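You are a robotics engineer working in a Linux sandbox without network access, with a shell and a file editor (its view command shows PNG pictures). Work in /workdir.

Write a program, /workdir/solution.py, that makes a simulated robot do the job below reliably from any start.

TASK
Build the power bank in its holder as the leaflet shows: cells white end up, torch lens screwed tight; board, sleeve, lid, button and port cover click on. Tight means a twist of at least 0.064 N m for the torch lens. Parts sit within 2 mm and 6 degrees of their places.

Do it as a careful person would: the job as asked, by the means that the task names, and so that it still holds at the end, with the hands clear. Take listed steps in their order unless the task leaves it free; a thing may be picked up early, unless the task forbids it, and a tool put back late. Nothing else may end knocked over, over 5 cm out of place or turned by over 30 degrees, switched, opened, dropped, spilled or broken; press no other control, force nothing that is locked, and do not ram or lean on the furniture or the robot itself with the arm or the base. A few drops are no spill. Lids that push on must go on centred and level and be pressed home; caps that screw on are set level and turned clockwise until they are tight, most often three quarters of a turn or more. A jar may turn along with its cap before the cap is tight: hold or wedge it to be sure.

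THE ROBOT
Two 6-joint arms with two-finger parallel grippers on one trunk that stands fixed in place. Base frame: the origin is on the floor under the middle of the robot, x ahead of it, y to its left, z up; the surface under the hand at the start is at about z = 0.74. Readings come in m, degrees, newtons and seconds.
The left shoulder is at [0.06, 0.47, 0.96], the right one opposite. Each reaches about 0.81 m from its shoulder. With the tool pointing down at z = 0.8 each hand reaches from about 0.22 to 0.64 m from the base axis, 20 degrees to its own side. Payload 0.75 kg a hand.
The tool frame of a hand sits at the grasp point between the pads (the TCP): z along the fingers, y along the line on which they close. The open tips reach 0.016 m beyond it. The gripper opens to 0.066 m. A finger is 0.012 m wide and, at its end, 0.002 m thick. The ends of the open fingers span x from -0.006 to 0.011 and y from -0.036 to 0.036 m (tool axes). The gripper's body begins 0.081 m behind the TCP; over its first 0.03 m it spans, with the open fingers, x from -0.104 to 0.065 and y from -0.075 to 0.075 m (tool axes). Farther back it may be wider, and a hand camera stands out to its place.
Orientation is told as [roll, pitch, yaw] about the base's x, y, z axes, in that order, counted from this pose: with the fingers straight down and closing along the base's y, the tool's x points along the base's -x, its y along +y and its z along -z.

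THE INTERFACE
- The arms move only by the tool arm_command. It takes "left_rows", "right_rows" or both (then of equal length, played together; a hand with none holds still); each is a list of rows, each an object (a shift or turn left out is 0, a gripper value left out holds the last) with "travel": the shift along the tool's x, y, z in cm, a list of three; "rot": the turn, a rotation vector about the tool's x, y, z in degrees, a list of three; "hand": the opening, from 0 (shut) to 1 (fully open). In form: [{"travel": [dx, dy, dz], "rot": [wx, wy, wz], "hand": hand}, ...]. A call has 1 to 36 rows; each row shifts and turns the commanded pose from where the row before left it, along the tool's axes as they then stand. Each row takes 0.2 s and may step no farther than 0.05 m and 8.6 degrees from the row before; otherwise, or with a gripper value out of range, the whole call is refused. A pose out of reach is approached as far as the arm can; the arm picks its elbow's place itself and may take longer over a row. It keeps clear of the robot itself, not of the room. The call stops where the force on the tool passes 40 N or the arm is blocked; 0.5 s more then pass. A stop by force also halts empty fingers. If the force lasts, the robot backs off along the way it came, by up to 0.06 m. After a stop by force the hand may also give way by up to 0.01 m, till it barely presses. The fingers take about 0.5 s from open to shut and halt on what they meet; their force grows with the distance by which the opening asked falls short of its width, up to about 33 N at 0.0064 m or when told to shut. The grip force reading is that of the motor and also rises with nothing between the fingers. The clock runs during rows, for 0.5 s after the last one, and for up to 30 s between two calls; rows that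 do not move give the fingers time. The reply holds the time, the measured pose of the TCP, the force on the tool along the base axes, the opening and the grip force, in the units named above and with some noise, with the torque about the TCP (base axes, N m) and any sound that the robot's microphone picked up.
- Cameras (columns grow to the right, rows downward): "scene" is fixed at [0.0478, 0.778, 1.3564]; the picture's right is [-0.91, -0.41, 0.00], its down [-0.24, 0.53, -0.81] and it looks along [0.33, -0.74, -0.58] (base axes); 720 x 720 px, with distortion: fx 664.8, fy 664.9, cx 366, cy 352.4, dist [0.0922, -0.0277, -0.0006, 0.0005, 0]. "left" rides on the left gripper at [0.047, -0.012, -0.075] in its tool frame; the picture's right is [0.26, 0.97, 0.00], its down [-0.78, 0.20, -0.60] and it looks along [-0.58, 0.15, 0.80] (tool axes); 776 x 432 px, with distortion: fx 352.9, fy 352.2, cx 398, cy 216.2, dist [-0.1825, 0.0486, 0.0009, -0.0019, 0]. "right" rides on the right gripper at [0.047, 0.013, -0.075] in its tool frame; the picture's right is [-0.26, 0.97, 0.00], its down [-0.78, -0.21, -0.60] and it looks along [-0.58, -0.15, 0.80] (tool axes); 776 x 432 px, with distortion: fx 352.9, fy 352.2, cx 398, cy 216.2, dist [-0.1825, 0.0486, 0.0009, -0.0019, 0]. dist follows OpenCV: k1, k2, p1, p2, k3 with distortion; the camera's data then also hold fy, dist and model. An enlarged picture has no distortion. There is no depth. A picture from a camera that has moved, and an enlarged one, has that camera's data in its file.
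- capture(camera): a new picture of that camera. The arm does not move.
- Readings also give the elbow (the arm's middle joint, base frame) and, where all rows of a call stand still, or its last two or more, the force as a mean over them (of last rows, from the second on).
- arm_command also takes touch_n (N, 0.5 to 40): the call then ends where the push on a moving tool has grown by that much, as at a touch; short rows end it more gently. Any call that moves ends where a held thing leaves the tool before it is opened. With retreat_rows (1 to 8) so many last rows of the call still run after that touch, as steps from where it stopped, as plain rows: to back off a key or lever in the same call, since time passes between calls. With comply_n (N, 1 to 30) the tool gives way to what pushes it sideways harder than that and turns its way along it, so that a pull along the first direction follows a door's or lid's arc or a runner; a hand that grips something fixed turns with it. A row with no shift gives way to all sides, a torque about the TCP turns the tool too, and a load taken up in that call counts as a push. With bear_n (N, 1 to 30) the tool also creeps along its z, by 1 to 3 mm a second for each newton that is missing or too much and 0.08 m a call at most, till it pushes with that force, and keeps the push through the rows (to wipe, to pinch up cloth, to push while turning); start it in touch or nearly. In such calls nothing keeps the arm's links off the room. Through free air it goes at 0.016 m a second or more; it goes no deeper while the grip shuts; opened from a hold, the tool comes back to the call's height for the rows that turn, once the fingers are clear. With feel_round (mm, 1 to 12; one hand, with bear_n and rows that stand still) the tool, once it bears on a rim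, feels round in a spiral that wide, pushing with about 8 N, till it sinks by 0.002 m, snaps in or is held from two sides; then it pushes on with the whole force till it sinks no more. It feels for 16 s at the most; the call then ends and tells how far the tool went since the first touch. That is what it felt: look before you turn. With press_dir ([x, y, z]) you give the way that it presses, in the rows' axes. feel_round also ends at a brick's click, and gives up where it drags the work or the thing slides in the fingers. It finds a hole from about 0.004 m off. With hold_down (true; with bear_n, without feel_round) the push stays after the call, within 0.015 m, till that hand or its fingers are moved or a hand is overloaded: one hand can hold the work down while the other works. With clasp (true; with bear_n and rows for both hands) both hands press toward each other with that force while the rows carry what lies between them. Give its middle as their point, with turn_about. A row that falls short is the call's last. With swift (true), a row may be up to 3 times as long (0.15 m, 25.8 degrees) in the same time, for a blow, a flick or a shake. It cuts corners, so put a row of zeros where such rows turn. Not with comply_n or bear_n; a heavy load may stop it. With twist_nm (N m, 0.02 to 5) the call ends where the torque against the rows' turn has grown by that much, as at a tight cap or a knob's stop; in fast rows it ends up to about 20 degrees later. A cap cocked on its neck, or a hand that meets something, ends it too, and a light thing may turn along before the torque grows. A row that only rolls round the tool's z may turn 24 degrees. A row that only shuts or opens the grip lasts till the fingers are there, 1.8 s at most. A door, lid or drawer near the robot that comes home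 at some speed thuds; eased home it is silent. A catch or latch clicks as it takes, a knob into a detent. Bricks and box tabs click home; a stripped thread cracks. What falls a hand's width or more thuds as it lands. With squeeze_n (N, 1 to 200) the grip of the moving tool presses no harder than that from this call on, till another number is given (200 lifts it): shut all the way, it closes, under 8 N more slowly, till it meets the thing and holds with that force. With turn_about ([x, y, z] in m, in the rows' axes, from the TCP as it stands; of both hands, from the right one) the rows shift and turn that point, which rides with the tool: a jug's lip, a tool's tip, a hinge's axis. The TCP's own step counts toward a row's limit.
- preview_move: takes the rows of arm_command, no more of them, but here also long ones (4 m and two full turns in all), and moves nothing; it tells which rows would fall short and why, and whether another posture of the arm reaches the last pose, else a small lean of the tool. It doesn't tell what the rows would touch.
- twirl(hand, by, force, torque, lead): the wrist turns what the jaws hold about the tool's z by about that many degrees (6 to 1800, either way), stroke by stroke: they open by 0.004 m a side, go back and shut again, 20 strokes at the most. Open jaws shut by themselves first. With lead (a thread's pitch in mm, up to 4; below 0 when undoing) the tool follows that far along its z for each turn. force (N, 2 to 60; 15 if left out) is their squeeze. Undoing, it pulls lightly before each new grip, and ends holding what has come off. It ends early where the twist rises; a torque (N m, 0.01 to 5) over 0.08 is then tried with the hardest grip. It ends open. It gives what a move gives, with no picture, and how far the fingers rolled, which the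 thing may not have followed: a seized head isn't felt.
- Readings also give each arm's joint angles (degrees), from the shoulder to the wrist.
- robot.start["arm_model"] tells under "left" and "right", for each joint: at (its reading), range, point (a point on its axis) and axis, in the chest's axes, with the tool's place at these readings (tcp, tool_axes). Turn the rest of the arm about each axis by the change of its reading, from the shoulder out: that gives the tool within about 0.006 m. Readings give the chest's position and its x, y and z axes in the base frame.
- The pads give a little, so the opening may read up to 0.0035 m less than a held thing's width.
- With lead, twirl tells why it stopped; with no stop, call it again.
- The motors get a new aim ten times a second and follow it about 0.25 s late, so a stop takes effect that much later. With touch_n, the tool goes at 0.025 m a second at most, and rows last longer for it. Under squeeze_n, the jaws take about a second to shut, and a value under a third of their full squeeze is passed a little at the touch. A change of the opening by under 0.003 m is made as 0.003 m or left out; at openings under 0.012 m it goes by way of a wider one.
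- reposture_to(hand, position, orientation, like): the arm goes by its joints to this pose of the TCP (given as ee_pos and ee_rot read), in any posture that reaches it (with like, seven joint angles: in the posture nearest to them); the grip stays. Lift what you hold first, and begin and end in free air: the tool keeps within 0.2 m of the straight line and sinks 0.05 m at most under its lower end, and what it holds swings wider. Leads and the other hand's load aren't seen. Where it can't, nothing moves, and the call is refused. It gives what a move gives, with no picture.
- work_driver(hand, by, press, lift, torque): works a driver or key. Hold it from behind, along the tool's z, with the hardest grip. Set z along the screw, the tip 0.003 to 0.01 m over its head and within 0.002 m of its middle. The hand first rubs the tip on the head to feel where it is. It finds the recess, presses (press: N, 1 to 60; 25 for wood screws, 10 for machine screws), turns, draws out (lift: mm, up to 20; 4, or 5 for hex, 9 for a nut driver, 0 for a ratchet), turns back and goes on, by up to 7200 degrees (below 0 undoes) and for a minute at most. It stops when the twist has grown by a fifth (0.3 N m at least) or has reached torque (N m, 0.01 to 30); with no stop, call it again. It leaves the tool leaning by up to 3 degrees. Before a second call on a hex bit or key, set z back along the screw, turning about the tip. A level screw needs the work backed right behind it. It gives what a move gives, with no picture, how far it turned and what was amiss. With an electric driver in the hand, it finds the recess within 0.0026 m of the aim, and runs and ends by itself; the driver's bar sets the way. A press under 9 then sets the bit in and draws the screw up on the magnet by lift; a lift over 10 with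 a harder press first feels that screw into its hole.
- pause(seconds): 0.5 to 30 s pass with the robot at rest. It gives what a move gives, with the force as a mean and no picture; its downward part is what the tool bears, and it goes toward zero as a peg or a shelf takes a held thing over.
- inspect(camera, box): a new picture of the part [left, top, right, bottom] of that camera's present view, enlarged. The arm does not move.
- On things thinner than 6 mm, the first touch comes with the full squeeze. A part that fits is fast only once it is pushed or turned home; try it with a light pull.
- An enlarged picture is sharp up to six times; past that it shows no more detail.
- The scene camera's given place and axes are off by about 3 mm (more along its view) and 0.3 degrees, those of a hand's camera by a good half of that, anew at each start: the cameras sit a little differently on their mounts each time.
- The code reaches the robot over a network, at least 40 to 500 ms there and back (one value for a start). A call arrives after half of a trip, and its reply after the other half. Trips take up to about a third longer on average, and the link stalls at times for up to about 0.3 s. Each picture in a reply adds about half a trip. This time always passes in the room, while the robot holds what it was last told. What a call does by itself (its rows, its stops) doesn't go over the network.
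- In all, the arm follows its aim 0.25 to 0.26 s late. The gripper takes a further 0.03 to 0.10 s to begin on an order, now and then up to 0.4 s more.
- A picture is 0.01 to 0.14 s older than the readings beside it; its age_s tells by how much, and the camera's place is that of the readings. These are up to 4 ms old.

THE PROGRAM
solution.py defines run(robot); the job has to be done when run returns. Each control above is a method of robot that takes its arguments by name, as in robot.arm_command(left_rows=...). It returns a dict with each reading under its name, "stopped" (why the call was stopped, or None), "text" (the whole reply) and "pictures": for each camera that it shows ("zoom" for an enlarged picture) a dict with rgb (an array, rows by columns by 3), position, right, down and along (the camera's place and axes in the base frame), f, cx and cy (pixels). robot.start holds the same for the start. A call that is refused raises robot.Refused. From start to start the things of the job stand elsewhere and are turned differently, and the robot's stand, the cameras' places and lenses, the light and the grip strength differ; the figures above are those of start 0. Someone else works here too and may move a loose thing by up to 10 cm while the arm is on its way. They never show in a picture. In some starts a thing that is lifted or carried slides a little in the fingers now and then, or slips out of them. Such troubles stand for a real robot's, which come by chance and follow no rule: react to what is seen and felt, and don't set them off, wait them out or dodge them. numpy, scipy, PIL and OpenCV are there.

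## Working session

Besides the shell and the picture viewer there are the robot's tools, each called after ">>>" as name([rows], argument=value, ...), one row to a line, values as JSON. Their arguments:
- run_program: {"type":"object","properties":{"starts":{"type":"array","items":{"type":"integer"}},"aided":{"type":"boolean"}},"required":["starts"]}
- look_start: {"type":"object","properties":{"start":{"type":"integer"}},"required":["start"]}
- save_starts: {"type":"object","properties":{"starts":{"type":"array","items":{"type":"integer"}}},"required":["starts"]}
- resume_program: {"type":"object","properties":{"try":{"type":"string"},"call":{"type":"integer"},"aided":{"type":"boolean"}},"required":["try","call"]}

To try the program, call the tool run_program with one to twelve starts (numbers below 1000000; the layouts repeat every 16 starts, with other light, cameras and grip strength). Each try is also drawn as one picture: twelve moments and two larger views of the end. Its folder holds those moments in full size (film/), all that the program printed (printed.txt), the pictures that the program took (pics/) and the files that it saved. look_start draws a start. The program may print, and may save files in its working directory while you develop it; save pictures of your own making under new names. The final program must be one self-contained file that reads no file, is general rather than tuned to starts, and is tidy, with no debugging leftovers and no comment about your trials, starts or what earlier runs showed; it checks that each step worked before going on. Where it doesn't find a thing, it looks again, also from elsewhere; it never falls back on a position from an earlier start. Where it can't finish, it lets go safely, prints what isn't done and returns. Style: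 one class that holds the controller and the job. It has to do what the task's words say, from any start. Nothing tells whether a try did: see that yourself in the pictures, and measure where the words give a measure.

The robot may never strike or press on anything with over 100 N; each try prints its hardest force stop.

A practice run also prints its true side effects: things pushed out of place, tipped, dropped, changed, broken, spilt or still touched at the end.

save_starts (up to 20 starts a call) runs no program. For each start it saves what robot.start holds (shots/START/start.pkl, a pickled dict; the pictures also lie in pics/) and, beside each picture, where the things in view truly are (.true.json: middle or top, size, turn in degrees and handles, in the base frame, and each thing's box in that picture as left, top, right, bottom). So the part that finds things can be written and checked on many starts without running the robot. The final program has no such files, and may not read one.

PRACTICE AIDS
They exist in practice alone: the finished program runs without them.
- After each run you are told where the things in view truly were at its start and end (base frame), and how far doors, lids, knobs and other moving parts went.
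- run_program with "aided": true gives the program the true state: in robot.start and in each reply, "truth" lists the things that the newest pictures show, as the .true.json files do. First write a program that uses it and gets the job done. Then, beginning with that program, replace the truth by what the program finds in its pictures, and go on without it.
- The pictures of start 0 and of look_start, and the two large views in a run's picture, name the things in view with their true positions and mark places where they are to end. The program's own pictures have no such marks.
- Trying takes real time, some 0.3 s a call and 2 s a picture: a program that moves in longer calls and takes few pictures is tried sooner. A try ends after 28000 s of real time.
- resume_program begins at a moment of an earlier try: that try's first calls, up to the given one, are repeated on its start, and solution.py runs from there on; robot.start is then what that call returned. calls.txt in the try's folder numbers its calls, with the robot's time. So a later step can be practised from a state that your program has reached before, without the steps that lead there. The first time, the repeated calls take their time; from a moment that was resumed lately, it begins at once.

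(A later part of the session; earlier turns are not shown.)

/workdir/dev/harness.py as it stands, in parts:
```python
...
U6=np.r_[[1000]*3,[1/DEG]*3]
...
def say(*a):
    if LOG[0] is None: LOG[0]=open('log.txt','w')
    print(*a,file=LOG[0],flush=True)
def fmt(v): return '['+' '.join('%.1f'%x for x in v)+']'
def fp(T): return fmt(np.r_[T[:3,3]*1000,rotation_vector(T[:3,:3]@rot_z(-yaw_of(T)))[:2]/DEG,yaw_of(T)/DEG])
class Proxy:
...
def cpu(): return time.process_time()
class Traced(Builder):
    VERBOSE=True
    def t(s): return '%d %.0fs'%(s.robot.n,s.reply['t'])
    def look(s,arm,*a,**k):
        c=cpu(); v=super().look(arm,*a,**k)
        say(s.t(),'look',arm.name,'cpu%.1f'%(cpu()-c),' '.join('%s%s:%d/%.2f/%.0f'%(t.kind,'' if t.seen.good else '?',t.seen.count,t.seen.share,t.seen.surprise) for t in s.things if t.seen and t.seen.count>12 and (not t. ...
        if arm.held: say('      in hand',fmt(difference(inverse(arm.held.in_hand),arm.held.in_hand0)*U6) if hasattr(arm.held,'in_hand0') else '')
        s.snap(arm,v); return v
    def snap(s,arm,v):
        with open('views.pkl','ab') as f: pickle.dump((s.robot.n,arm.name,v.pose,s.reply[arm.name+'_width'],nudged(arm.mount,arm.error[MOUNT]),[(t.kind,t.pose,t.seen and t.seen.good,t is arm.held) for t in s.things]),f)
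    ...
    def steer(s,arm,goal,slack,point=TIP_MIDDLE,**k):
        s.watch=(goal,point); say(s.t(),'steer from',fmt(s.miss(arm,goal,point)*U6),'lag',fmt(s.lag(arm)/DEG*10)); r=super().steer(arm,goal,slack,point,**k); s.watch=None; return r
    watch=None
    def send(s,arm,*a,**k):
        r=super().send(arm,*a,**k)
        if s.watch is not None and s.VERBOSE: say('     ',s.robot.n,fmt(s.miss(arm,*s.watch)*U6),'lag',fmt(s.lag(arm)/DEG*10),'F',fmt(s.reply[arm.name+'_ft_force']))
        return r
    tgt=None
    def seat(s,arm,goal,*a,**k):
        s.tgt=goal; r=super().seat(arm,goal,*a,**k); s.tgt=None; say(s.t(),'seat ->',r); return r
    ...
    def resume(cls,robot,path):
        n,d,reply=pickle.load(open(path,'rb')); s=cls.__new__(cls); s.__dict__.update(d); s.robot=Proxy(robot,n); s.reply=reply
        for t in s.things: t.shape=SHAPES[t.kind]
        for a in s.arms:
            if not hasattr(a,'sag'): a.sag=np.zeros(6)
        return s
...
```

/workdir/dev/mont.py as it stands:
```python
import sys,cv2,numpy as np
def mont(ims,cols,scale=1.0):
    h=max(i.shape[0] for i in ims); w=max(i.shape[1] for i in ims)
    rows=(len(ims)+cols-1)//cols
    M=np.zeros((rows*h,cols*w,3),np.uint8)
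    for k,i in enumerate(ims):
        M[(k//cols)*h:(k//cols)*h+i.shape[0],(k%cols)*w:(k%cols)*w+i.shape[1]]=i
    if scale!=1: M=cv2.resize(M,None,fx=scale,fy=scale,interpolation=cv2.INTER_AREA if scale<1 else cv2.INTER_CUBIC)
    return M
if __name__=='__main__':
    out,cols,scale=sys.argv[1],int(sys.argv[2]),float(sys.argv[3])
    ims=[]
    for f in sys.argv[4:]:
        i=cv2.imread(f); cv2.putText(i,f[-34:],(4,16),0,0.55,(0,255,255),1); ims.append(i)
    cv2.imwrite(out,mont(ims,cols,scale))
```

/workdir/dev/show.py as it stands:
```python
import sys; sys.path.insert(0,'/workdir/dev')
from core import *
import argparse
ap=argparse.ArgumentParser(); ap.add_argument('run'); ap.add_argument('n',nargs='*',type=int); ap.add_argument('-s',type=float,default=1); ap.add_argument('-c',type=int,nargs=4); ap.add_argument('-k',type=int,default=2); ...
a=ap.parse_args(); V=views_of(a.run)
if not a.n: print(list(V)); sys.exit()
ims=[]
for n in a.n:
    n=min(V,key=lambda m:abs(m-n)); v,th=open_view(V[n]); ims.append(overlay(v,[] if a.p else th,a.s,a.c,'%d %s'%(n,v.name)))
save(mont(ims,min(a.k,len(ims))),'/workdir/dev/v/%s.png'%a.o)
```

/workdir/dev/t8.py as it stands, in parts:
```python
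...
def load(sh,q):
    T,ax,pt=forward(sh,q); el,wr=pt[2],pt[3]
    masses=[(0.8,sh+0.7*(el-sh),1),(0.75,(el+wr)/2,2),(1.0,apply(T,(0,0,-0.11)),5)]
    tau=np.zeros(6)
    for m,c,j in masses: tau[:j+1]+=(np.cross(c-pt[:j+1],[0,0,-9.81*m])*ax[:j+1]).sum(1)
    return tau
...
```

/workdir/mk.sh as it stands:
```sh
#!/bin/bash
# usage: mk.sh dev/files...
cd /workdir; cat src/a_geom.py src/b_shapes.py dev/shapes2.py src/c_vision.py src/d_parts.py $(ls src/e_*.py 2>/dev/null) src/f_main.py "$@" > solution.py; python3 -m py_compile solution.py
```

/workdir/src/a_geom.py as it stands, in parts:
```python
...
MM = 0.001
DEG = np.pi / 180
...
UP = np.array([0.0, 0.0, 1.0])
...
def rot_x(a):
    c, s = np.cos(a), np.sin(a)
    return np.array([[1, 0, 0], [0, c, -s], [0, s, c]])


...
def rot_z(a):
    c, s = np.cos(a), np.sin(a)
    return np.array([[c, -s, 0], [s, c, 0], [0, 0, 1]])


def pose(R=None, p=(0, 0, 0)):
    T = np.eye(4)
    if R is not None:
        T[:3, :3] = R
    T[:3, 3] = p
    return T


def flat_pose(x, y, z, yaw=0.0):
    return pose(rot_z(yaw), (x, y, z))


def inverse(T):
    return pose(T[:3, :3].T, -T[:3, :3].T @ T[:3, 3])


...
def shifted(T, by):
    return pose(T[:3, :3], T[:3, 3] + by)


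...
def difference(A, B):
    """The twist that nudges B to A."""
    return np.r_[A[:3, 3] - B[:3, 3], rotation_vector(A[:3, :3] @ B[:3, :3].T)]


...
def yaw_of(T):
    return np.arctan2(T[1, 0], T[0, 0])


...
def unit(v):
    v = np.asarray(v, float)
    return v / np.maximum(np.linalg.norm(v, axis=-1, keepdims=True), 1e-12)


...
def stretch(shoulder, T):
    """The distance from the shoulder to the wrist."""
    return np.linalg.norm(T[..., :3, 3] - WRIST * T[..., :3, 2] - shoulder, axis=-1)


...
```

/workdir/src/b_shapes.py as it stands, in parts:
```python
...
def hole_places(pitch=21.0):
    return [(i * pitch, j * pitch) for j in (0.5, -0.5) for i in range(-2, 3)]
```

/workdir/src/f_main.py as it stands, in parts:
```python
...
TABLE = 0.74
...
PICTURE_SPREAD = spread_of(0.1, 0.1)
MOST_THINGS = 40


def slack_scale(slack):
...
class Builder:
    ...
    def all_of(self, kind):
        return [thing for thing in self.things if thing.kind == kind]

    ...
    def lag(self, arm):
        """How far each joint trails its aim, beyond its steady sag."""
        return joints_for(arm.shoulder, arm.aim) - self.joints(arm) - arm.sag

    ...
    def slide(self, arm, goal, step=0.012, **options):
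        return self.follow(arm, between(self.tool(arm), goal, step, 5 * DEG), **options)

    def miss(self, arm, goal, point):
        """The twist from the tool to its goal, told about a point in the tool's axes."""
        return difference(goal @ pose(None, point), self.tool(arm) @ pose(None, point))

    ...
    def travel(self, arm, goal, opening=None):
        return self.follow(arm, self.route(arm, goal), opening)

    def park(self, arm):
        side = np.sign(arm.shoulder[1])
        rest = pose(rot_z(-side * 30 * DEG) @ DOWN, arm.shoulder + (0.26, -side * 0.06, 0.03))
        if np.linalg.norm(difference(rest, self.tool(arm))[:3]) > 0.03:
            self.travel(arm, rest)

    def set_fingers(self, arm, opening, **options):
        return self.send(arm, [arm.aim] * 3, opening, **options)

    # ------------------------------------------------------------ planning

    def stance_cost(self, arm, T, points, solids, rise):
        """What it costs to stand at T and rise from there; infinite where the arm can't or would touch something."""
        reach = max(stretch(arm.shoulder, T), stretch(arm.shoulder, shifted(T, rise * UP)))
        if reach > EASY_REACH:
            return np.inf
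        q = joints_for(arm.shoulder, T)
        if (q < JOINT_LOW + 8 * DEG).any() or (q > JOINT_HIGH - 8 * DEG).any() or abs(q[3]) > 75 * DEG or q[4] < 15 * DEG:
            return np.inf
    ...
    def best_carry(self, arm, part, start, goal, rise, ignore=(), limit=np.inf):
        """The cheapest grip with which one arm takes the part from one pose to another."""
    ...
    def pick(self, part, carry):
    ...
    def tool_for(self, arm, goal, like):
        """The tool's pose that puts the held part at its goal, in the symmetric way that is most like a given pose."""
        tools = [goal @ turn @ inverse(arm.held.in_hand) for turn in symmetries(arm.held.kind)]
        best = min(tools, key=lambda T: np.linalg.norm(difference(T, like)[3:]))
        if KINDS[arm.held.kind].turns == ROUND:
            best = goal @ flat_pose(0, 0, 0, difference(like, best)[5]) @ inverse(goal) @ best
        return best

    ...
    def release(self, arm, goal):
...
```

View /workdir/dev/v/a.png

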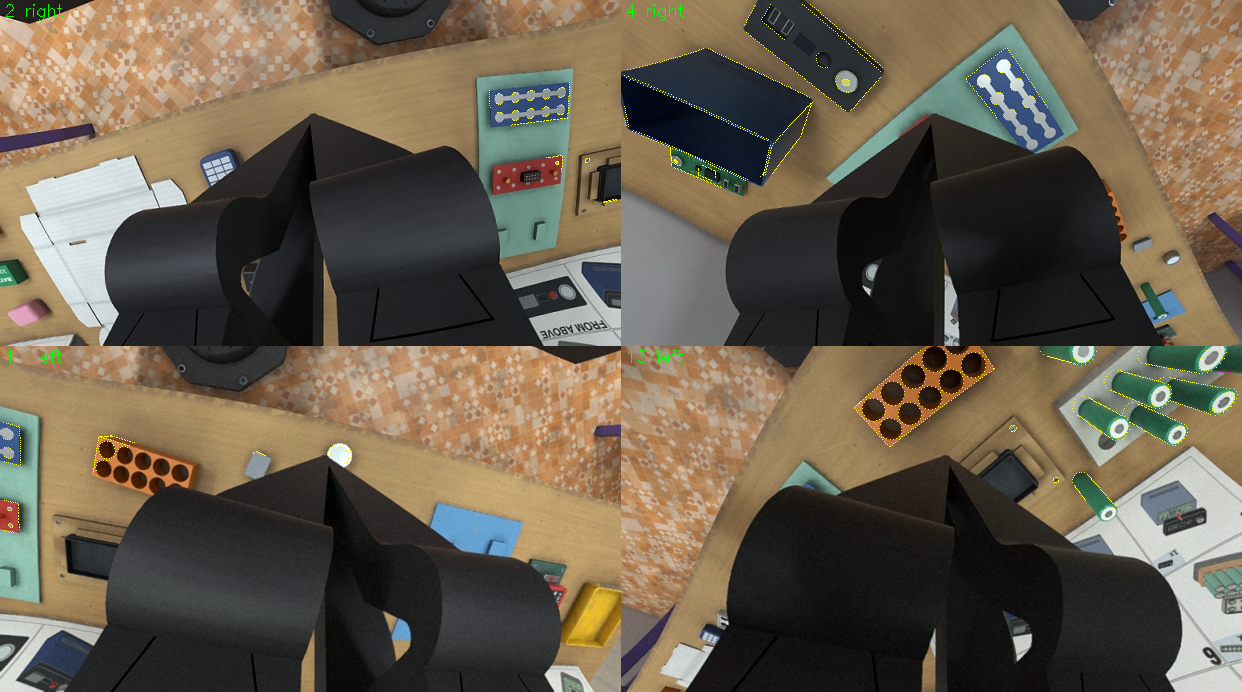

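```bash
cd /workdir; python3 - <<'EOF'
import json,glob,numpy as np
N={'blue contact plate':'blue','deep cell frame':'deep','shallow cell frame':'shal','red contact plate':'red','charger board':'board','power bank sleeve':'slv','power bank lid':'lid'}
for s in range(16):
    T={}
    for f in glob.glob('shots/%d/pics/*.true.json'%s):
        d=json.load(open(f)); d=d['things'] if isinstance(d,dict) and 'things' in d else d
        for t in d:
            if t['name'] in N: T[N[t['name']]]=t
    print(s,' '.join('%s(%d,%d,%d,%d°)'%(k,*(np.array(T[k]['centre'][:2])*1000).round(),round((T[k]['foot_top_z'][0]-.74)*1000),T[k]['yaw']) for k in ('blue','red','board','shal','slv','lid','deep') if k in T))
EOF
```

```text
0 blue(340,-58,11,-89°) red(428,-56,11,-89°) board(516,-54,7,-89°) shal(323,-335,0,-71°) slv(536,-285,0,13°) deep(350,190,0,-177°)
1 blue(401,-60,11,-94°) red(489,-66,11,-94°) board(709,-255,0,106°) shal(442,-353,0,15°) slv(576,-250,0,-75°) deep(407,142,0,-98°)
2 blue(300,-75,11,-90°) red(388,-75,11,-90°) board(486,-133,-1,-62°) shal(337,-236,0,96°) slv(552,-269,0,-87°) deep(345,75,0,-75°)
3 blue(335,-127,11,-83°) red(422,-116,11,-83°) board(486,-129,2,109°) shal(348,-319,0,114°) slv(628,-261,0,-90°) deep(363,258,0,-174°)
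4 blue(377,-160,11,-89°) red(465,-159,11,-89°) board(711,-322,0,72°) shal(408,-366,0,68°) slv(574,-345,0,-95°) deep(424,-13,0,133°)
5 blue(380,-25,11,-93°) red(468,-30,11,-93°) board(590,110,-1,84°) shal(408,-186,0,-120°) slv(679,-200,0,-161°) deep(435,125,0,-90°)
6 blue(358,-76,11,-86°) red(445,-70,11,-86°) board(533,-64,7,-86°) shal(372,-229,0,18°) slv(622,-255,0,105°) deep(370,140,0,28°)
7 blue(456,-140,11,-90°) red(544,-140,11,-90°) board(632,-140,7,-90°) shal(452,-376,0,133°) slv(579,-298,0,176°) deep(469,100,0,-29°)
8 blue(340,-206,11,-90°) red(428,-207,11,-90°) board(516,-207,7,-90°) shal(329,-371,0,61°) slv(619,-440,0,61°) deep(386,-53,0,-120°)
9 blue(350,-75,11,-90°) red(438,-75,11,-90°) board(556,-192,0,20°) shal(420,-243,0,161°) slv(640,-272,0,-178°) deep(299,122,0,-91°)
10 blue(455,-47,11,-89°) red(543,-46,11,-89°) board(631,-45,7,-89°) shal(457,-241,0,160°) slv(666,-252,0,15°) deep(473,113,0,-102°)
11 blue(450,-25,11,-90°) red(538,-25,11,-90°) board(440,-149,0,-60°) shal(452,-274,0,-62°) slv(719,-163,0,-177°) deep(489,168,0,115°)
12 blue(350,-75,11,-90°) red(438,-75,11,-90°) board(526,-75,7,-90°) shal(350,-225,0,85°) slv(636,-215,0,119°) deep(363,85,0,92°)
13 blue(278,-2,11,-92°) red(366,-5,11,-92°) board(431,7,2,-98°) shal(310,-151,0,158°) slv(478,-246,0,-138°) deep(297,143,0,23°)
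14 blue(280,-102,11,-91°) red(368,-104,11,-91°) board(456,-106,7,-91°) shal(301,-257,0,158°) slv(571,-291,0,-78°) deep(285,243,0,-163°)
15 blue(399,-130,11,-91°) red(487,-131,11,-91°) board(683,-339,0,77°) shal(362,-275,0,-90°) slv(568,-309,0,-81°) deep(422,188,0,167°)
```

```bash
cd /workdir; python3 - <<'EOF'
p='dev/harness.py'; s=open(p).read()
s=s.replace("VERBOSE=True","VERBOSE=False")
s=s.replace("""say(s.t(),'steer from',fmt(s.miss(arm,goal,point)*U6),'lag',fmt(s.lag(arm)/DEG*10)); r=super().steer(arm,goal,slack,point,**k); s.watch=None; return r""",
"""n=s.robot.n; r=super().steer(arm,goal,slack,point,**k); s.watch=None; say(s.t(),'steer',s.robot.n-n,fmt(s.miss(arm,goal,point)*U6)); return r""")
s=s.replace("""'lag',fmt(s.lag(arm)/DEG*10),'F',fmt(s.reply[arm.name+'_ft_force']))
        return r
    def checkpoint""","""'F',fmt(s.reply[arm.name+'_ft_force']))
        return r
    def checkpoint""")
s=s.replace("""'cpu%.1f'%(cpu()-c),' '.join""","""' '.join""").replace("t.seen.count>12 and (not t.seen.good or t is arm.held or t.seen.surprise>8)))","t.seen.count>25 and (not t.seen.good or t is arm.held or t.seen.surprise>12)),'hand'+fmt(difference(inverse(arm.held.in_hand),arm.held.in_hand0)*U6) if arm.held else '')")
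s=s.replace("""        if arm.held: say('      in hand',fmt(difference(inverse(arm.held.in_hand),arm.held.in_hand0)*U6) if hasattr(arm.held,'in_hand0') else '')\n""","")
open(p,'w').write(s)
EOF
cat > dev/x3.py <<'EOF'

def put(s,part,arm,spot):
    c=s.best_carry(arm,part,part.pose,spot,0.03); say('carry',part.kind,c.cost,c.grip.lean/DEG,fp(c.place))
    s.pick(part,c); s.tgt=spot
    s.travel(arm,s.tool_for(arm,shifted(spot,0.015*UP),c.place)); s.look(arm)
    s.slide(arm,s.tool_for(arm,shifted(spot,-0.002*UP),c.place),0.003,free=False); s.tgt=None
    s.release(arm,arm.held.pose); say('put',fp(part.pose))
def run(robot):
    s=Traced.resume(robot,'/workdir/runs/017_start1/ck_cells.pkl')
    H=s.all_of('holder')[0]; arm=s.arms[0]; D=s.all_of('deep')[0]
    cells=sorted([c for c in s.all_of('cell') if np.linalg.norm(c.pose[:2,3]-H.pose[:2,3])>0.06],key=lambda c:c.pose[1,3])
    for part,(x,y) in zip(cells,sorted(hole_places(),key=lambda p:-p[0]*np.cos(yaw_of(inverse(H.pose)@D.pose)))[5:]):
        goal=lambda: D.pose@pose(None,(x*MM,y*MM,0.5*MM))
        c=s.best_carry(arm,part,part.pose,shifted(goal(),0.011*UP),0.03); say('carry',c.cost,c.grip.lean/DEG,fp(c.place))
        s.pick(part,c)
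        if not s.seat(arm,goal(),c.place,0.0235,0.012,(0.5,1.2,1.0,10)): break
        s.release(arm,goal()); say('rel',fp(inverse(goal())@part.pose))
    s.checkpoint('cells')
    part=s.all_of('shallow')[0]
    put(s,part,s.arms[1],flat_pose(0.38,0.075,0.74,-90*DEG)); s.checkpoint('shallow_put')
    goal=lambda: H.pose@pose(None,(0,0,68*MM))
    c=s.best_carry(arm,part,part.pose,goal(),0.03); say('carry',c.cost,c.grip.lean/DEG,fp(c.place))
    s.pick(part,c)
    if s.seat(arm,goal(),c.place,0.0075,-0.002,(0.45,1,0.6,0.3)):
        s.look(arm); s.release(arm,goal()); say('rel',fp(inverse(H.pose)@part.pose))
    s.checkpoint('shallow')
EOF
./mk.sh dev/harness.py dev/x3.py; tail -3 runs/017_start1/log.txt | cut -c1-200; tail -2 runs/017_start1/calls.txt
```

```text
left err [-0.2 -0.3 -0.2 1.3 1.2 0.9] [3.6 -2.6 -1.1 0.2 0.4 -0.0] [-0.1 -0.3 0.1 0.0 0.0 -0.0] [-1.6 0.4 3.3 0.0 -0.1 0.1] sd mount [0.1 0.2 0.4 0.0 0.0 0.2]
right err [-0.2 0.0 -0.3 1.1 -1.2 -1.8] [-2.4 -2.5 -1.5 0.2 0.1 -0.0] [-0.0 0.1 -0.0 -0.0 0.0 0.0] [1.1 0.1 -1.2 -0.1 0.0 -0.0] sd mount [0.5 0.5 1.2 0.1 0.1 0.2]
178 279s CHECKPOINT cells 178
177 278.7 s arm_command
178 278.8 s capture
```

>>> resume_program(try="017_start1", call=178, aided=true)

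```text
start 1: the program crashed; ended at 406 s after 96 calls; force stops 0; side effects: none; picture: runs/018_start1/film.png
truly, at the start (base frame, m): blue contact plate middle [0.401, -0.06, 0.752], turned -94.0 degrees; deep cell frame middle [0.407, 0.142, 0.752], turned -98.0 degrees; round cell middle [0.557, 0.377, 0.776], turned -90.0 degrees; round cell middle [0.557, 0.341, 0.776], turned -90.0 degrees; round cell middle [0.557, 0.305, 0.776], turned -90.0 degrees; round cell middle [0.557, 0.269, 0.776], turned -90.0 degrees; round cell middle [0.588, 0.192, 0.772], turned 165.0 degrees; round cell middle [0.419, 0.412, 0.772], turned 161.0 degrees; round cell middle [0.458, 0.241, 0.772], turned -157.0 degrees; round cell middle [0.519, 0.305, 0.776], turned -90.0 degrees; round cell middle [0.519, 0.269, 0.776], turned -90.0 degrees; round cell middle [0.519, 0.233, 0.776], turned -90.0 degrees; shallow cell frame middle [0.442, -0.353, 0.746], turned 15.0 degrees; red contact plate middle [0.489, -0.066, 0.756], turned -94.0 degrees; charger board middle [0.709, -0.255, 0.747], turned 106.0 degrees; power bank sleeve middle [0.576, -0.25, 0.781], turned -75.0 degrees
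truly, at the end (base frame, m): blue contact plate middle [0.527, 0.1, 0.75], turned -90.0 degrees; deep cell frame middle [0.528, 0.1, 0.762], turned 90.0 degrees; round cell middle [0.539, 0.079, 0.783], turned -75.0 degrees; round cell middle [0.179, 0.047, 0.055], turned 122.0 degrees; round cell middle [0.518, 0.142, 0.783], turned -165.0 degrees; round cell middle [0.538, 0.121, 0.783], turned -59.0 degrees; round cell middle [0.518, 0.058, 0.783], turned 166.0 degrees; round cell middle [0.539, 0.058, 0.783], turned -46.0 degrees; round cell middle [0.518, 0.079, 0.783], turned -31.0 degrees; round cell middle [0.512, 0.306, 0.776], turned -90.0 degrees; round cell middle [0.607, 0.145, 0.749], turned -81.0 degrees; round cell middle [0.539, 0.1, 0.783], turned -59.0 degrees; shallow cell frame middle [0.442, -0.353, 0.746], turned 15.0 degrees; red contact plate middle [0.489, -0.066, 0.756], turned -94.0 degrees; charger board middle [0.709, -0.255, 0.747], turned 106.0 degrees; power bank sleeve middle [0.576, -0.25, 0.781], turned -75.0 degrees
Traceback (most recent call last):
  File "solution.py", line 1123, in run
    c=s.best_carry(arm,part,part.pose,shifted(goal(),0.011*UP),0.03); say('carry',c.cost,c.grip.lean/DEG,fp(c.place))
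                                                                                         ^^^^^^
AttributeError: 'types.SimpleNamespace' object has no attribute 'grip'
```

```bash
cd /workdir/runs/018_start1; cut -c1-170 log.txt | head -100
```

```text
carry 2.310703040598643 -16.0 [536.5 101.6 833.2 154.7 -88.5 150.2]
180 284s look left  
182 286s steer 1 [-0.3 0.9 -1.1 0.4 0.3 -0.2]
183 288s attach cell width 16.7 32.6
185 289s look left cell:38/0.92/17 cell:65/0.98/1 hand[-0.7 -0.6 0.2 -0.3 -0.3 0.1]
    f 186 [-0.8 -0.8 44.9 -0.7 -0.5 -150.2] F [-0.2 -0.5 0.8]
187 295s look left deep:75/0.99/14 cell?:49/0.29/0 cell:59/0.95/0 red:196/0.99/22 hand[-0.7 -0.8 0.3 0.0 -0.4 0.1]
    f 188 [-2.0 0.4 28.5 -0.4 -0.2 -150.2] F [-0.1 -1.0 0.4]
189 297s look left cell?:63/0.21/0 cell:49/0.86/0 hand[-0.8 -0.8 0.4 0.0 -0.6 0.1]
199 307s steer 10 [-2.1 2.4 -3.0 0.3 0.2 -2.4]
    f 200 [-2.3 -1.7 22.9 -0.2 0.4 -150.1] F [-1.6 0.9 3.9]
    f 201 [0.3 -0.1 18.8 -0.2 -0.0 -150.0] F [5.0 -3.7 -0.3]
    f 202 [-1.1 -0.9 12.2 -0.2 0.3 -150.3] F [1.2 -0.6 0.1]
202 315s seat -> True
205 318s look left cell?:48/0.19/0 
rel [-0.4 0.3 -0.4 0.1 -0.1 -150.0]
carry 0.8077180007403051 -8.0 [517.4 121.2 833.3 -47.1 173.2 105.2]
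207 322s look left cell:51/0.76/30 
209 325s steer 1 [0.1 0.2 -0.5 -0.3 0.2 0.1]
210 327s attach cell width 16.7 33.6
212 328s look left cell:69/0.71/36 cell:61/1.00/0 hand[-0.1 0.1 -0.7 -0.3 -0.2 0.0]
    f 213 [0.2 0.3 43.6 -0.1 -0.2 164.8] F [-0.1 0.4 1.5]
214 333s look left deep?:167/0.33/5 cell?:64/0.45/2 hand[-0.1 0.1 -0.7 -0.3 -0.2 0.0]
    f 215 [0.2 -4.9 40.3 -1.0 0.5 165.2] F [-2.6 1.9 12.5]
216 334s look left deep:152/0.72/29 cell:61/0.64/1 hand[-0.5 -0.4 -0.1 0.0 -0.9 0.0]
226 344s steer 10 [0.1 0.0 0.8 -1.0 0.7 -3.8]
    f 227 [-1.1 -0.7 18.9 -0.1 0.1 165.4] F [-2.7 1.6 24.0]
    f 228 [-1.0 -0.6 11.2 0.1 0.2 165.4] F [-0.2 -1.6 24.3]
228 347s seat -> True
231 350s look left deep?:76/0.26/3 cell?:33/0.30/1 cell?:51/0.18/0 cell?:32/0.50/2 cell?:51/0.43/5 cell?:47/0.40/2 
rel [-0.0 -0.0 0.0 -0.0 0.0 165.0]
carry 2.0855214350233604 -8.0 [538.6 121.4 833.4 155.8 -89.2 150.2]
   ! 232 ['heard: thud']
233 354s look left cell:91/0.69/34 
235 356s steer 1 [-0.2 -0.8 0.8 -0.2 0.1 -0.3]
236 358s attach cell width 17.0 33.1
238 359s look left cell:70/0.74/39 cell:61/1.00/1 hand[0.0 -0.2 -0.2 0.8 0.4 -0.1]
    f 239 [1.8 -0.2 43.6 -0.4 -0.2 -150.4] F [1.5 -0.5 0.5]
240 365s look left deep:127/0.90/26 cell?:58/0.21/0 cell:53/0.96/1 cell:35/0.91/13 cell?:67/0.33/2 cell?:33/0.42/1 hand[0.5 0.0 -0.8 1.0 0.2 -0.1]
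    f 241 [0.8 -0.5 29.3 0.1 -0.2 -150.1] F [-4.9 2.8 -0.4]
242 366s look left deep:128/0.82/15 cell?:58/0.22/1 cell:51/0.92/1 cell?:66/0.35/4 hand[0.8 0.2 -1.1 1.3 -0.1 -0.1]
252 376s steer 10 [1.0 -0.8 -0.8 -0.3 -0.8 0.3]
    f 253 [1.1 0.3 19.5 0.0 -0.6 -150.3] F [4.4 -2.7 -1.3]
    f 254 [1.2 1.0 9.6 0.0 -0.2 -150.4] F [0.3 -1.3 1.1]
254 380s seat -> True
257 382s look left cell?:57/0.25/1 cell?:65/0.26/3 
rel [0.3 0.1 -0.6 0.0 -0.3 -150.0]
carry 0.6295416384620491 -8.0 [517.5 142.1 833.3 47.2 -173.2 105.2]
259 386s look left cell?:96/0.38/14 
261 389s steer 1 [-0.5 0.0 -0.6 -0.1 0.4 -0.1]
262 390s attach cell width 16.7 33.1
264 392s look left cell:73/0.75/4 hand[-0.2 5.1 1.3 -1.5 -0.0 0.0]
    f 265 [1.4 -0.2 45.5 -0.6 -0.3 104.4] F [0.4 -0.1 0.5]
266 397s look left cell:69/0.77/3 hand[-0.2 3.4 0.1 0.5 0.0 -0.0]
    f 267 [1.8 0.7 26.7 -0.1 -0.5 105.0] F [0.5 -0.8 -0.2]
268 399s look left cell:71/0.87/1 hand[-0.0 4.2 -0.9 -0.0 0.2 -0.0]
269 400s steer 1 [-0.2 0.4 -1.0 0.5 0.3 -0.1]
    f 270 [0.6 -0.6 19.9 -0.1 0.0 104.9] F [-3.2 2.7 0.6]
    f 271 [-0.3 -1.1 11.7 -0.1 0.2 105.0] F [1.5 -0.4 0.9]
271 403s seat -> True
274 406s look left cell?:47/0.36/1 
rel [0.5 -0.1 1.0 0.0 -0.3 105.0]
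```

```bash
cd /workdir; python3 dev/show.py 18 189 205 207 212 214 216 231 233 -s 0.85
```

```text
(no output)
```

View /workdir/dev/v/a.png

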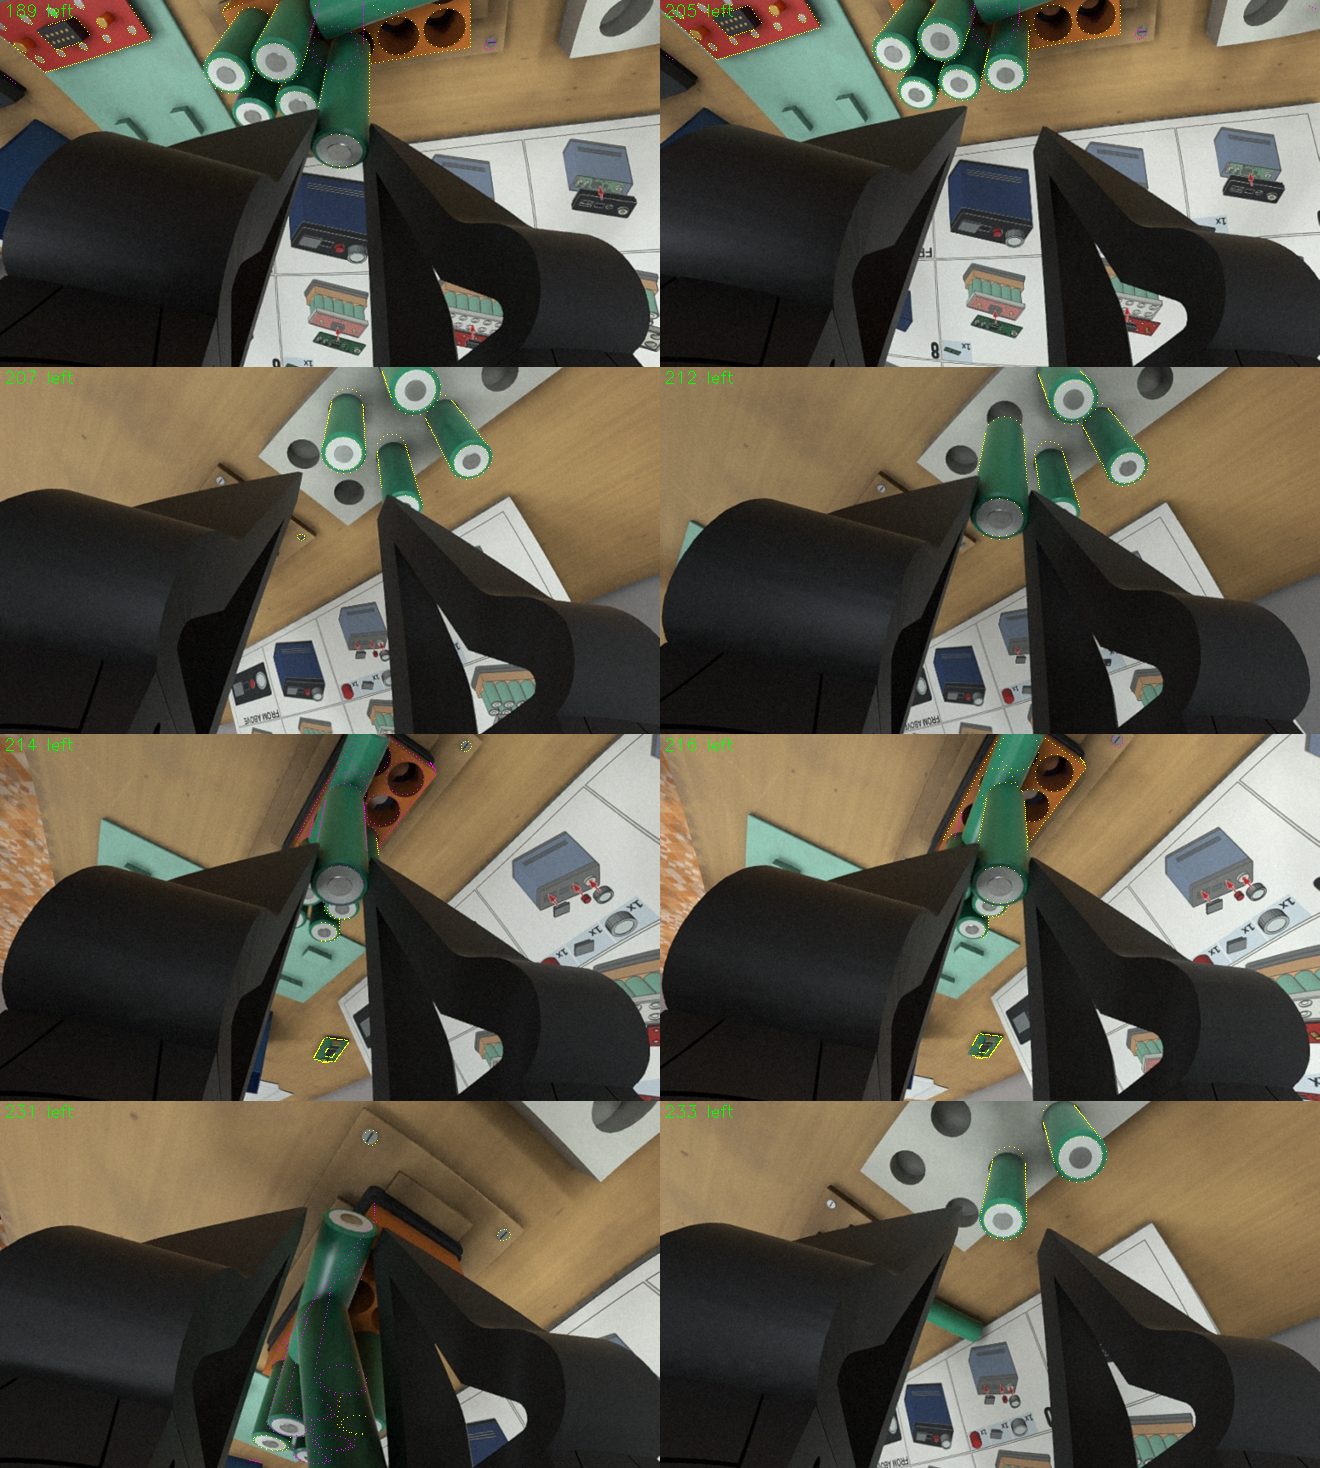

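```bash
cd /workdir; ls runs/018_start1/film runs/018_start1/pics | head -40; sed -n '170,186p' runs/018_start1/calls.txt; tail -14 runs/017_start1/log.txt | cut -c1-150 | head -11
```

```text
runs/018_start1/film:
00_77s.png
01_90s.png
02_110s.png
03_131s.png
04_147s.png
05_181s.png
06_205s.png
07_250s.png
08_278s.png
09_313s.png
10_373s.png
11_406s.png

runs/018_start1/pics:
210_left.json
210_left.png
212_left.json
212_left.png
217_left.json
217_left.png
220_left.json
220_left.png
222_left.json
222_left.png
239_left.json
239_left.png
241_left.json
241_left.png
246_left.json
246_left.png
249_left.json
249_left.png
251_left.json
251_left.png
266_left.json
266_left.png
269_left.json
269_left.png
274_left.json
170 270.1 s capture
171 271.5 s arm_command
172 271.6 s capture
173 272.8 s arm_command
174 274.2 s arm_command
175 275.9 s arm_command
176 278.2 s arm_command
177 279.6 s arm_command
178 279.6 s capture
179 283.8 s arm_command
180 283.8 s capture
181 285.4 s arm_command
182 286.4 s arm_command
183 287.8 s arm_command
184 289.4 s arm_command
185 289.4 s capture
186 295.1 s arm_command
      in hand [-0.3 -1.2 -0.2 0.1 -0.5 0.0]
    f 171 [-0.7 -0.6 29.2 -0.6 -0.4 165.3] lag [2.6 8.9 3.4 -4.9 -2.3 4.1] F [1.5 -0.8 0.8]
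172 272s look left cpu0.2 cell:61/0.70/0
      in hand [-0.1 -1.0 -0.6 -0.1 -0.4 0.0]
172 272s steer from [-0.8 0.5 -4.2 -0.2 0.7 -0.0] lag [2.6 8.9 3.4 -4.9 -2.3 4.1]
      173 [0.3 0.1 -0.1 -0.1 0.2 -0.0] lag [1.0 9.5 1.3 -0.4 -0.3 3.5] F [0.1 -0.3 0.4]
    f 174 [0.1 -0.5 21.2 -0.1 -0.1 165.4] lag [1.6 9.4 3.4 -3.7 -3.6 4.1] F [1.7 -0.1 2.2]
    f 175 [0.7 -0.4 11.2 -0.0 -0.1 165.3] lag [0.9 7.5 4.0 -3.1 -3.2 1.8] F [-0.5 1.0 1.3]
175 276s seat -> True
178 279s look left cpu0.2 
rel [0.4 0.5 1.1 -0.1 0.3 165.0]
```

```bash
cd /workdir; python3 - <<'EOF'
import cv2,sys,glob
sys.path.insert(0,'dev')
from mont import mont
fs=['runs/018_start1/film/07_250s.png','runs/018_start1/film/08_278s.png','runs/018_start1/film/09_313s.png',sorted(glob.glob('runs/017_start1/film/*'))[-1]]
ims=[cv2.resize(cv2.imread(f)[250:490,260:520],None,fx=1.5,fy=1.5) for f in fs]
cv2.imwrite('dev/v/b.png',mont(ims,4))
EOF
```

```text
(no output)
```

View /workdir/dev/v/b.png

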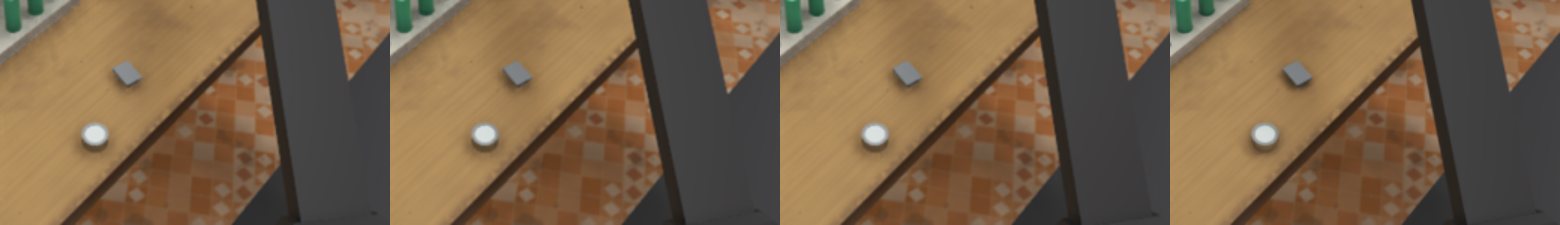

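```bash
cd /workdir; python3 - <<'EOF'
import cv2,sys,glob
sys.path.insert(0,'dev')
from mont import mont
fs=['runs/018_start1/film/07_250s.png','runs/018_start1/film/08_278s.png','runs/018_start1/film/09_313s.png',sorted(glob.glob('runs/017_start1/film/*'))[-1]]
print(cv2.imread(fs[0]).shape)
ims=[cv2.resize(cv2.imread(f)[180:340,220:380],None,fx=2,fy=2) for f in fs]
cv2.imwrite('dev/v/c.png',mont(ims,4))
EOF
```

```text
(400, 640, 3)
```

View /workdir/dev/v/c.png

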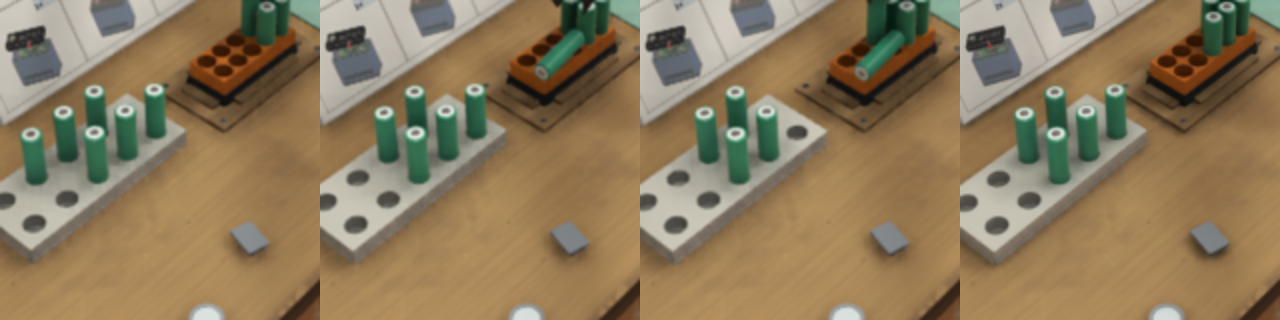

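```bash
cd /workdir; python3 - <<'EOF'
p='src/f_main.py'; s=open(p).read()
s=s.replace('''    # ------------------------------------------------------------ planning
''','''    def vantage(self, arm, eye, target, heading):
        """The tool's pose at which the camera sees a target from a place, clear of the fingers."""
        sight = unit(np.subtract(target, eye))
        right = unit(np.cross(rot_z(heading)[:, 0], sight))
        camera = pose(np.c_[right, np.cross(sight, right), sight] @ rot_x(-CLEAR_SIGHT), eye)
        return camera @ inverse(arm.mount)

    # ------------------------------------------------------------ planning
''')
s=s.replace("MOST_THINGS = 40\n","MOST_THINGS = 40\nCLEAR_SIGHT = 22 * DEG\n")
open(p,'w').write(s)
EOF
cat > dev/x4.py <<'EOF'

def run(robot):
    s=Traced(Proxy(robot))
    for arm in s.arms: s.park(arm)
    for arm in s.arms[::-1]:
        side=np.sign(arm.shoulder[1])
        for k,x in enumerate(np.arange(0.26,0.75,0.08)):
            eye=(0.27+0.35*(x-0.26),side*(0.22+0.04*(-1)**k),1.06)
            T=s.vantage(arm,eye,(x,side*0.22,TABLE),0); say(fp(T),T[:3,2],stretch(arm.shoulder,T))
            s.slide(arm,T,0.03,opening=0); s.look(arm)
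        s.park(arm)
EOF
./mk.sh dev/harness.py dev/x4.py; cat dev/dry.py | head -40; python3 dev/dry.py; head -30 /tmp/dry/log.txt
```

```text
# dry run of solution.py against an ideal robot with blank pictures, to catch slips of the pen
import sys,os,pickle,numpy as np
os.makedirs('/tmp/dry',exist_ok=True); os.chdir('/tmp/dry')
exec(open('/workdir/solution.py').read())
from scipy.spatial.transform import Rotation as Ro
class Dry:
    Refused=ValueError
    def __init__(s):
        s.start,_=pickle.load(open('/workdir/runs/007_start1/log.pkl','rb')); s.T={h:read_pose(s.start,h) for h in HANDS}; s.M={h:inverse(s.T[h])@camera_pose(s.start['pictures'][h]) for h in HANDS}; s.r=dict(s.start)
    def arm_command(s,**kw):
        for h in HANDS:
            for row in kw.get(h+'_rows',[]):
                assert np.linalg.norm(row['travel'])<5 and np.linalg.norm(row['rot'])<8.6
                s.T[h]=s.T[h]@pose(rotation(np.array(row['rot'])*DEG),np.array(row['travel'])/100); s.r['t']+=0.2
                if 'hand' in row: s.r[h+'_width']=row['hand']*0.066
            s.r[h+'_ee_pos']=s.T[h][:3,3].copy(); s.r[h+'_ee_rot']=Ro.from_matrix(s.T[h][:3,:3]@DOWN).as_euler('xyz',degrees=True)
        s.r['t']+=0.5; s.r['text']=''; return dict(s.r)
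    def capture(s,camera):
        C=s.T[camera]@s.M[camera]; p=dict(s.start['pictures'][camera]); p.update(position=C[:3,3],right=C[:3,0],down=C[:3,1],along=C[:3,2],rgb=p['rgb']*0)
        return dict(pictures={camera:p})
run(Dry())
[296.5 -248.9 973.6 -160.5 -47.7 -162.7] [-0.28  0.12 -0.95] 0.40766867162833365
4 14s look right  
[338.1 -189.8 978.9 169.1 42.8 -166.0] [-0.13 -0.12 -0.98] 0.480743310659506
6 15s look right  
[378.2 -250.4 986.0 -167.8 -43.9 -165.5] [ 0.03  0.12 -0.99] 0.43099415193557894
8 17s look right  
[416.2 -187.9 994.0 163.8 46.2 -163.9] [ 0.17 -0.12 -0.98] 0.5003484880640693
10 18s look right  
[452.0 -252.5 1002.3 -170.2 -41.0 -166.7] [ 0.29  0.12 -0.95] 0.45024465813811454
12 20s look right  
[485.9 -185.9 1010.1 156.5 49.4 -161.3] [ 0.39 -0.11 -0.91] 0.5183361142355158
14 21s look right  
[518.2 -254.3 1017.4 169.6 39.3 -166.9] [ 0.48  0.11 -0.87] 0.4720796559802892
16 23s look right  
[295.8 248.7 974.8 160.6 -47.7 162.8] [-0.28 -0.12 -0.95] 0.4079355878442754
19 30s look left  
[337.2 189.4 979.8 -169.1 42.7 166.0] [-0.13  0.12 -0.98] 0.48104192913437066
21 31s look left  
[377.1 250.2 986.9 167.9 -43.8 165.5] [ 0.03 -0.12 -0.99] 0.43091096756876407
23 33s look left  
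[415.0 187.5 994.6 -163.8 46.2 163.9] [ 0.17  0.12 -0.98] 0.5003075421710595
25 34s look left  
[450.8 252.2 1002.8 170.2 -41.0 166.7] [ 0.29 -0.12 -0.95] 0.44985764940923295
27 36s look left  
[484.6 185.5 1010.4 -156.5 49.3 161.3] [ 0.39  0.11 -0.91] 0.518016152648599
29 37s look left  
[516.9 254.0 1017.7 -169.6 39.2 167.0] [ 0.48 -0.11 -0.87] 0.4714650217866199
31 39s look left  
```

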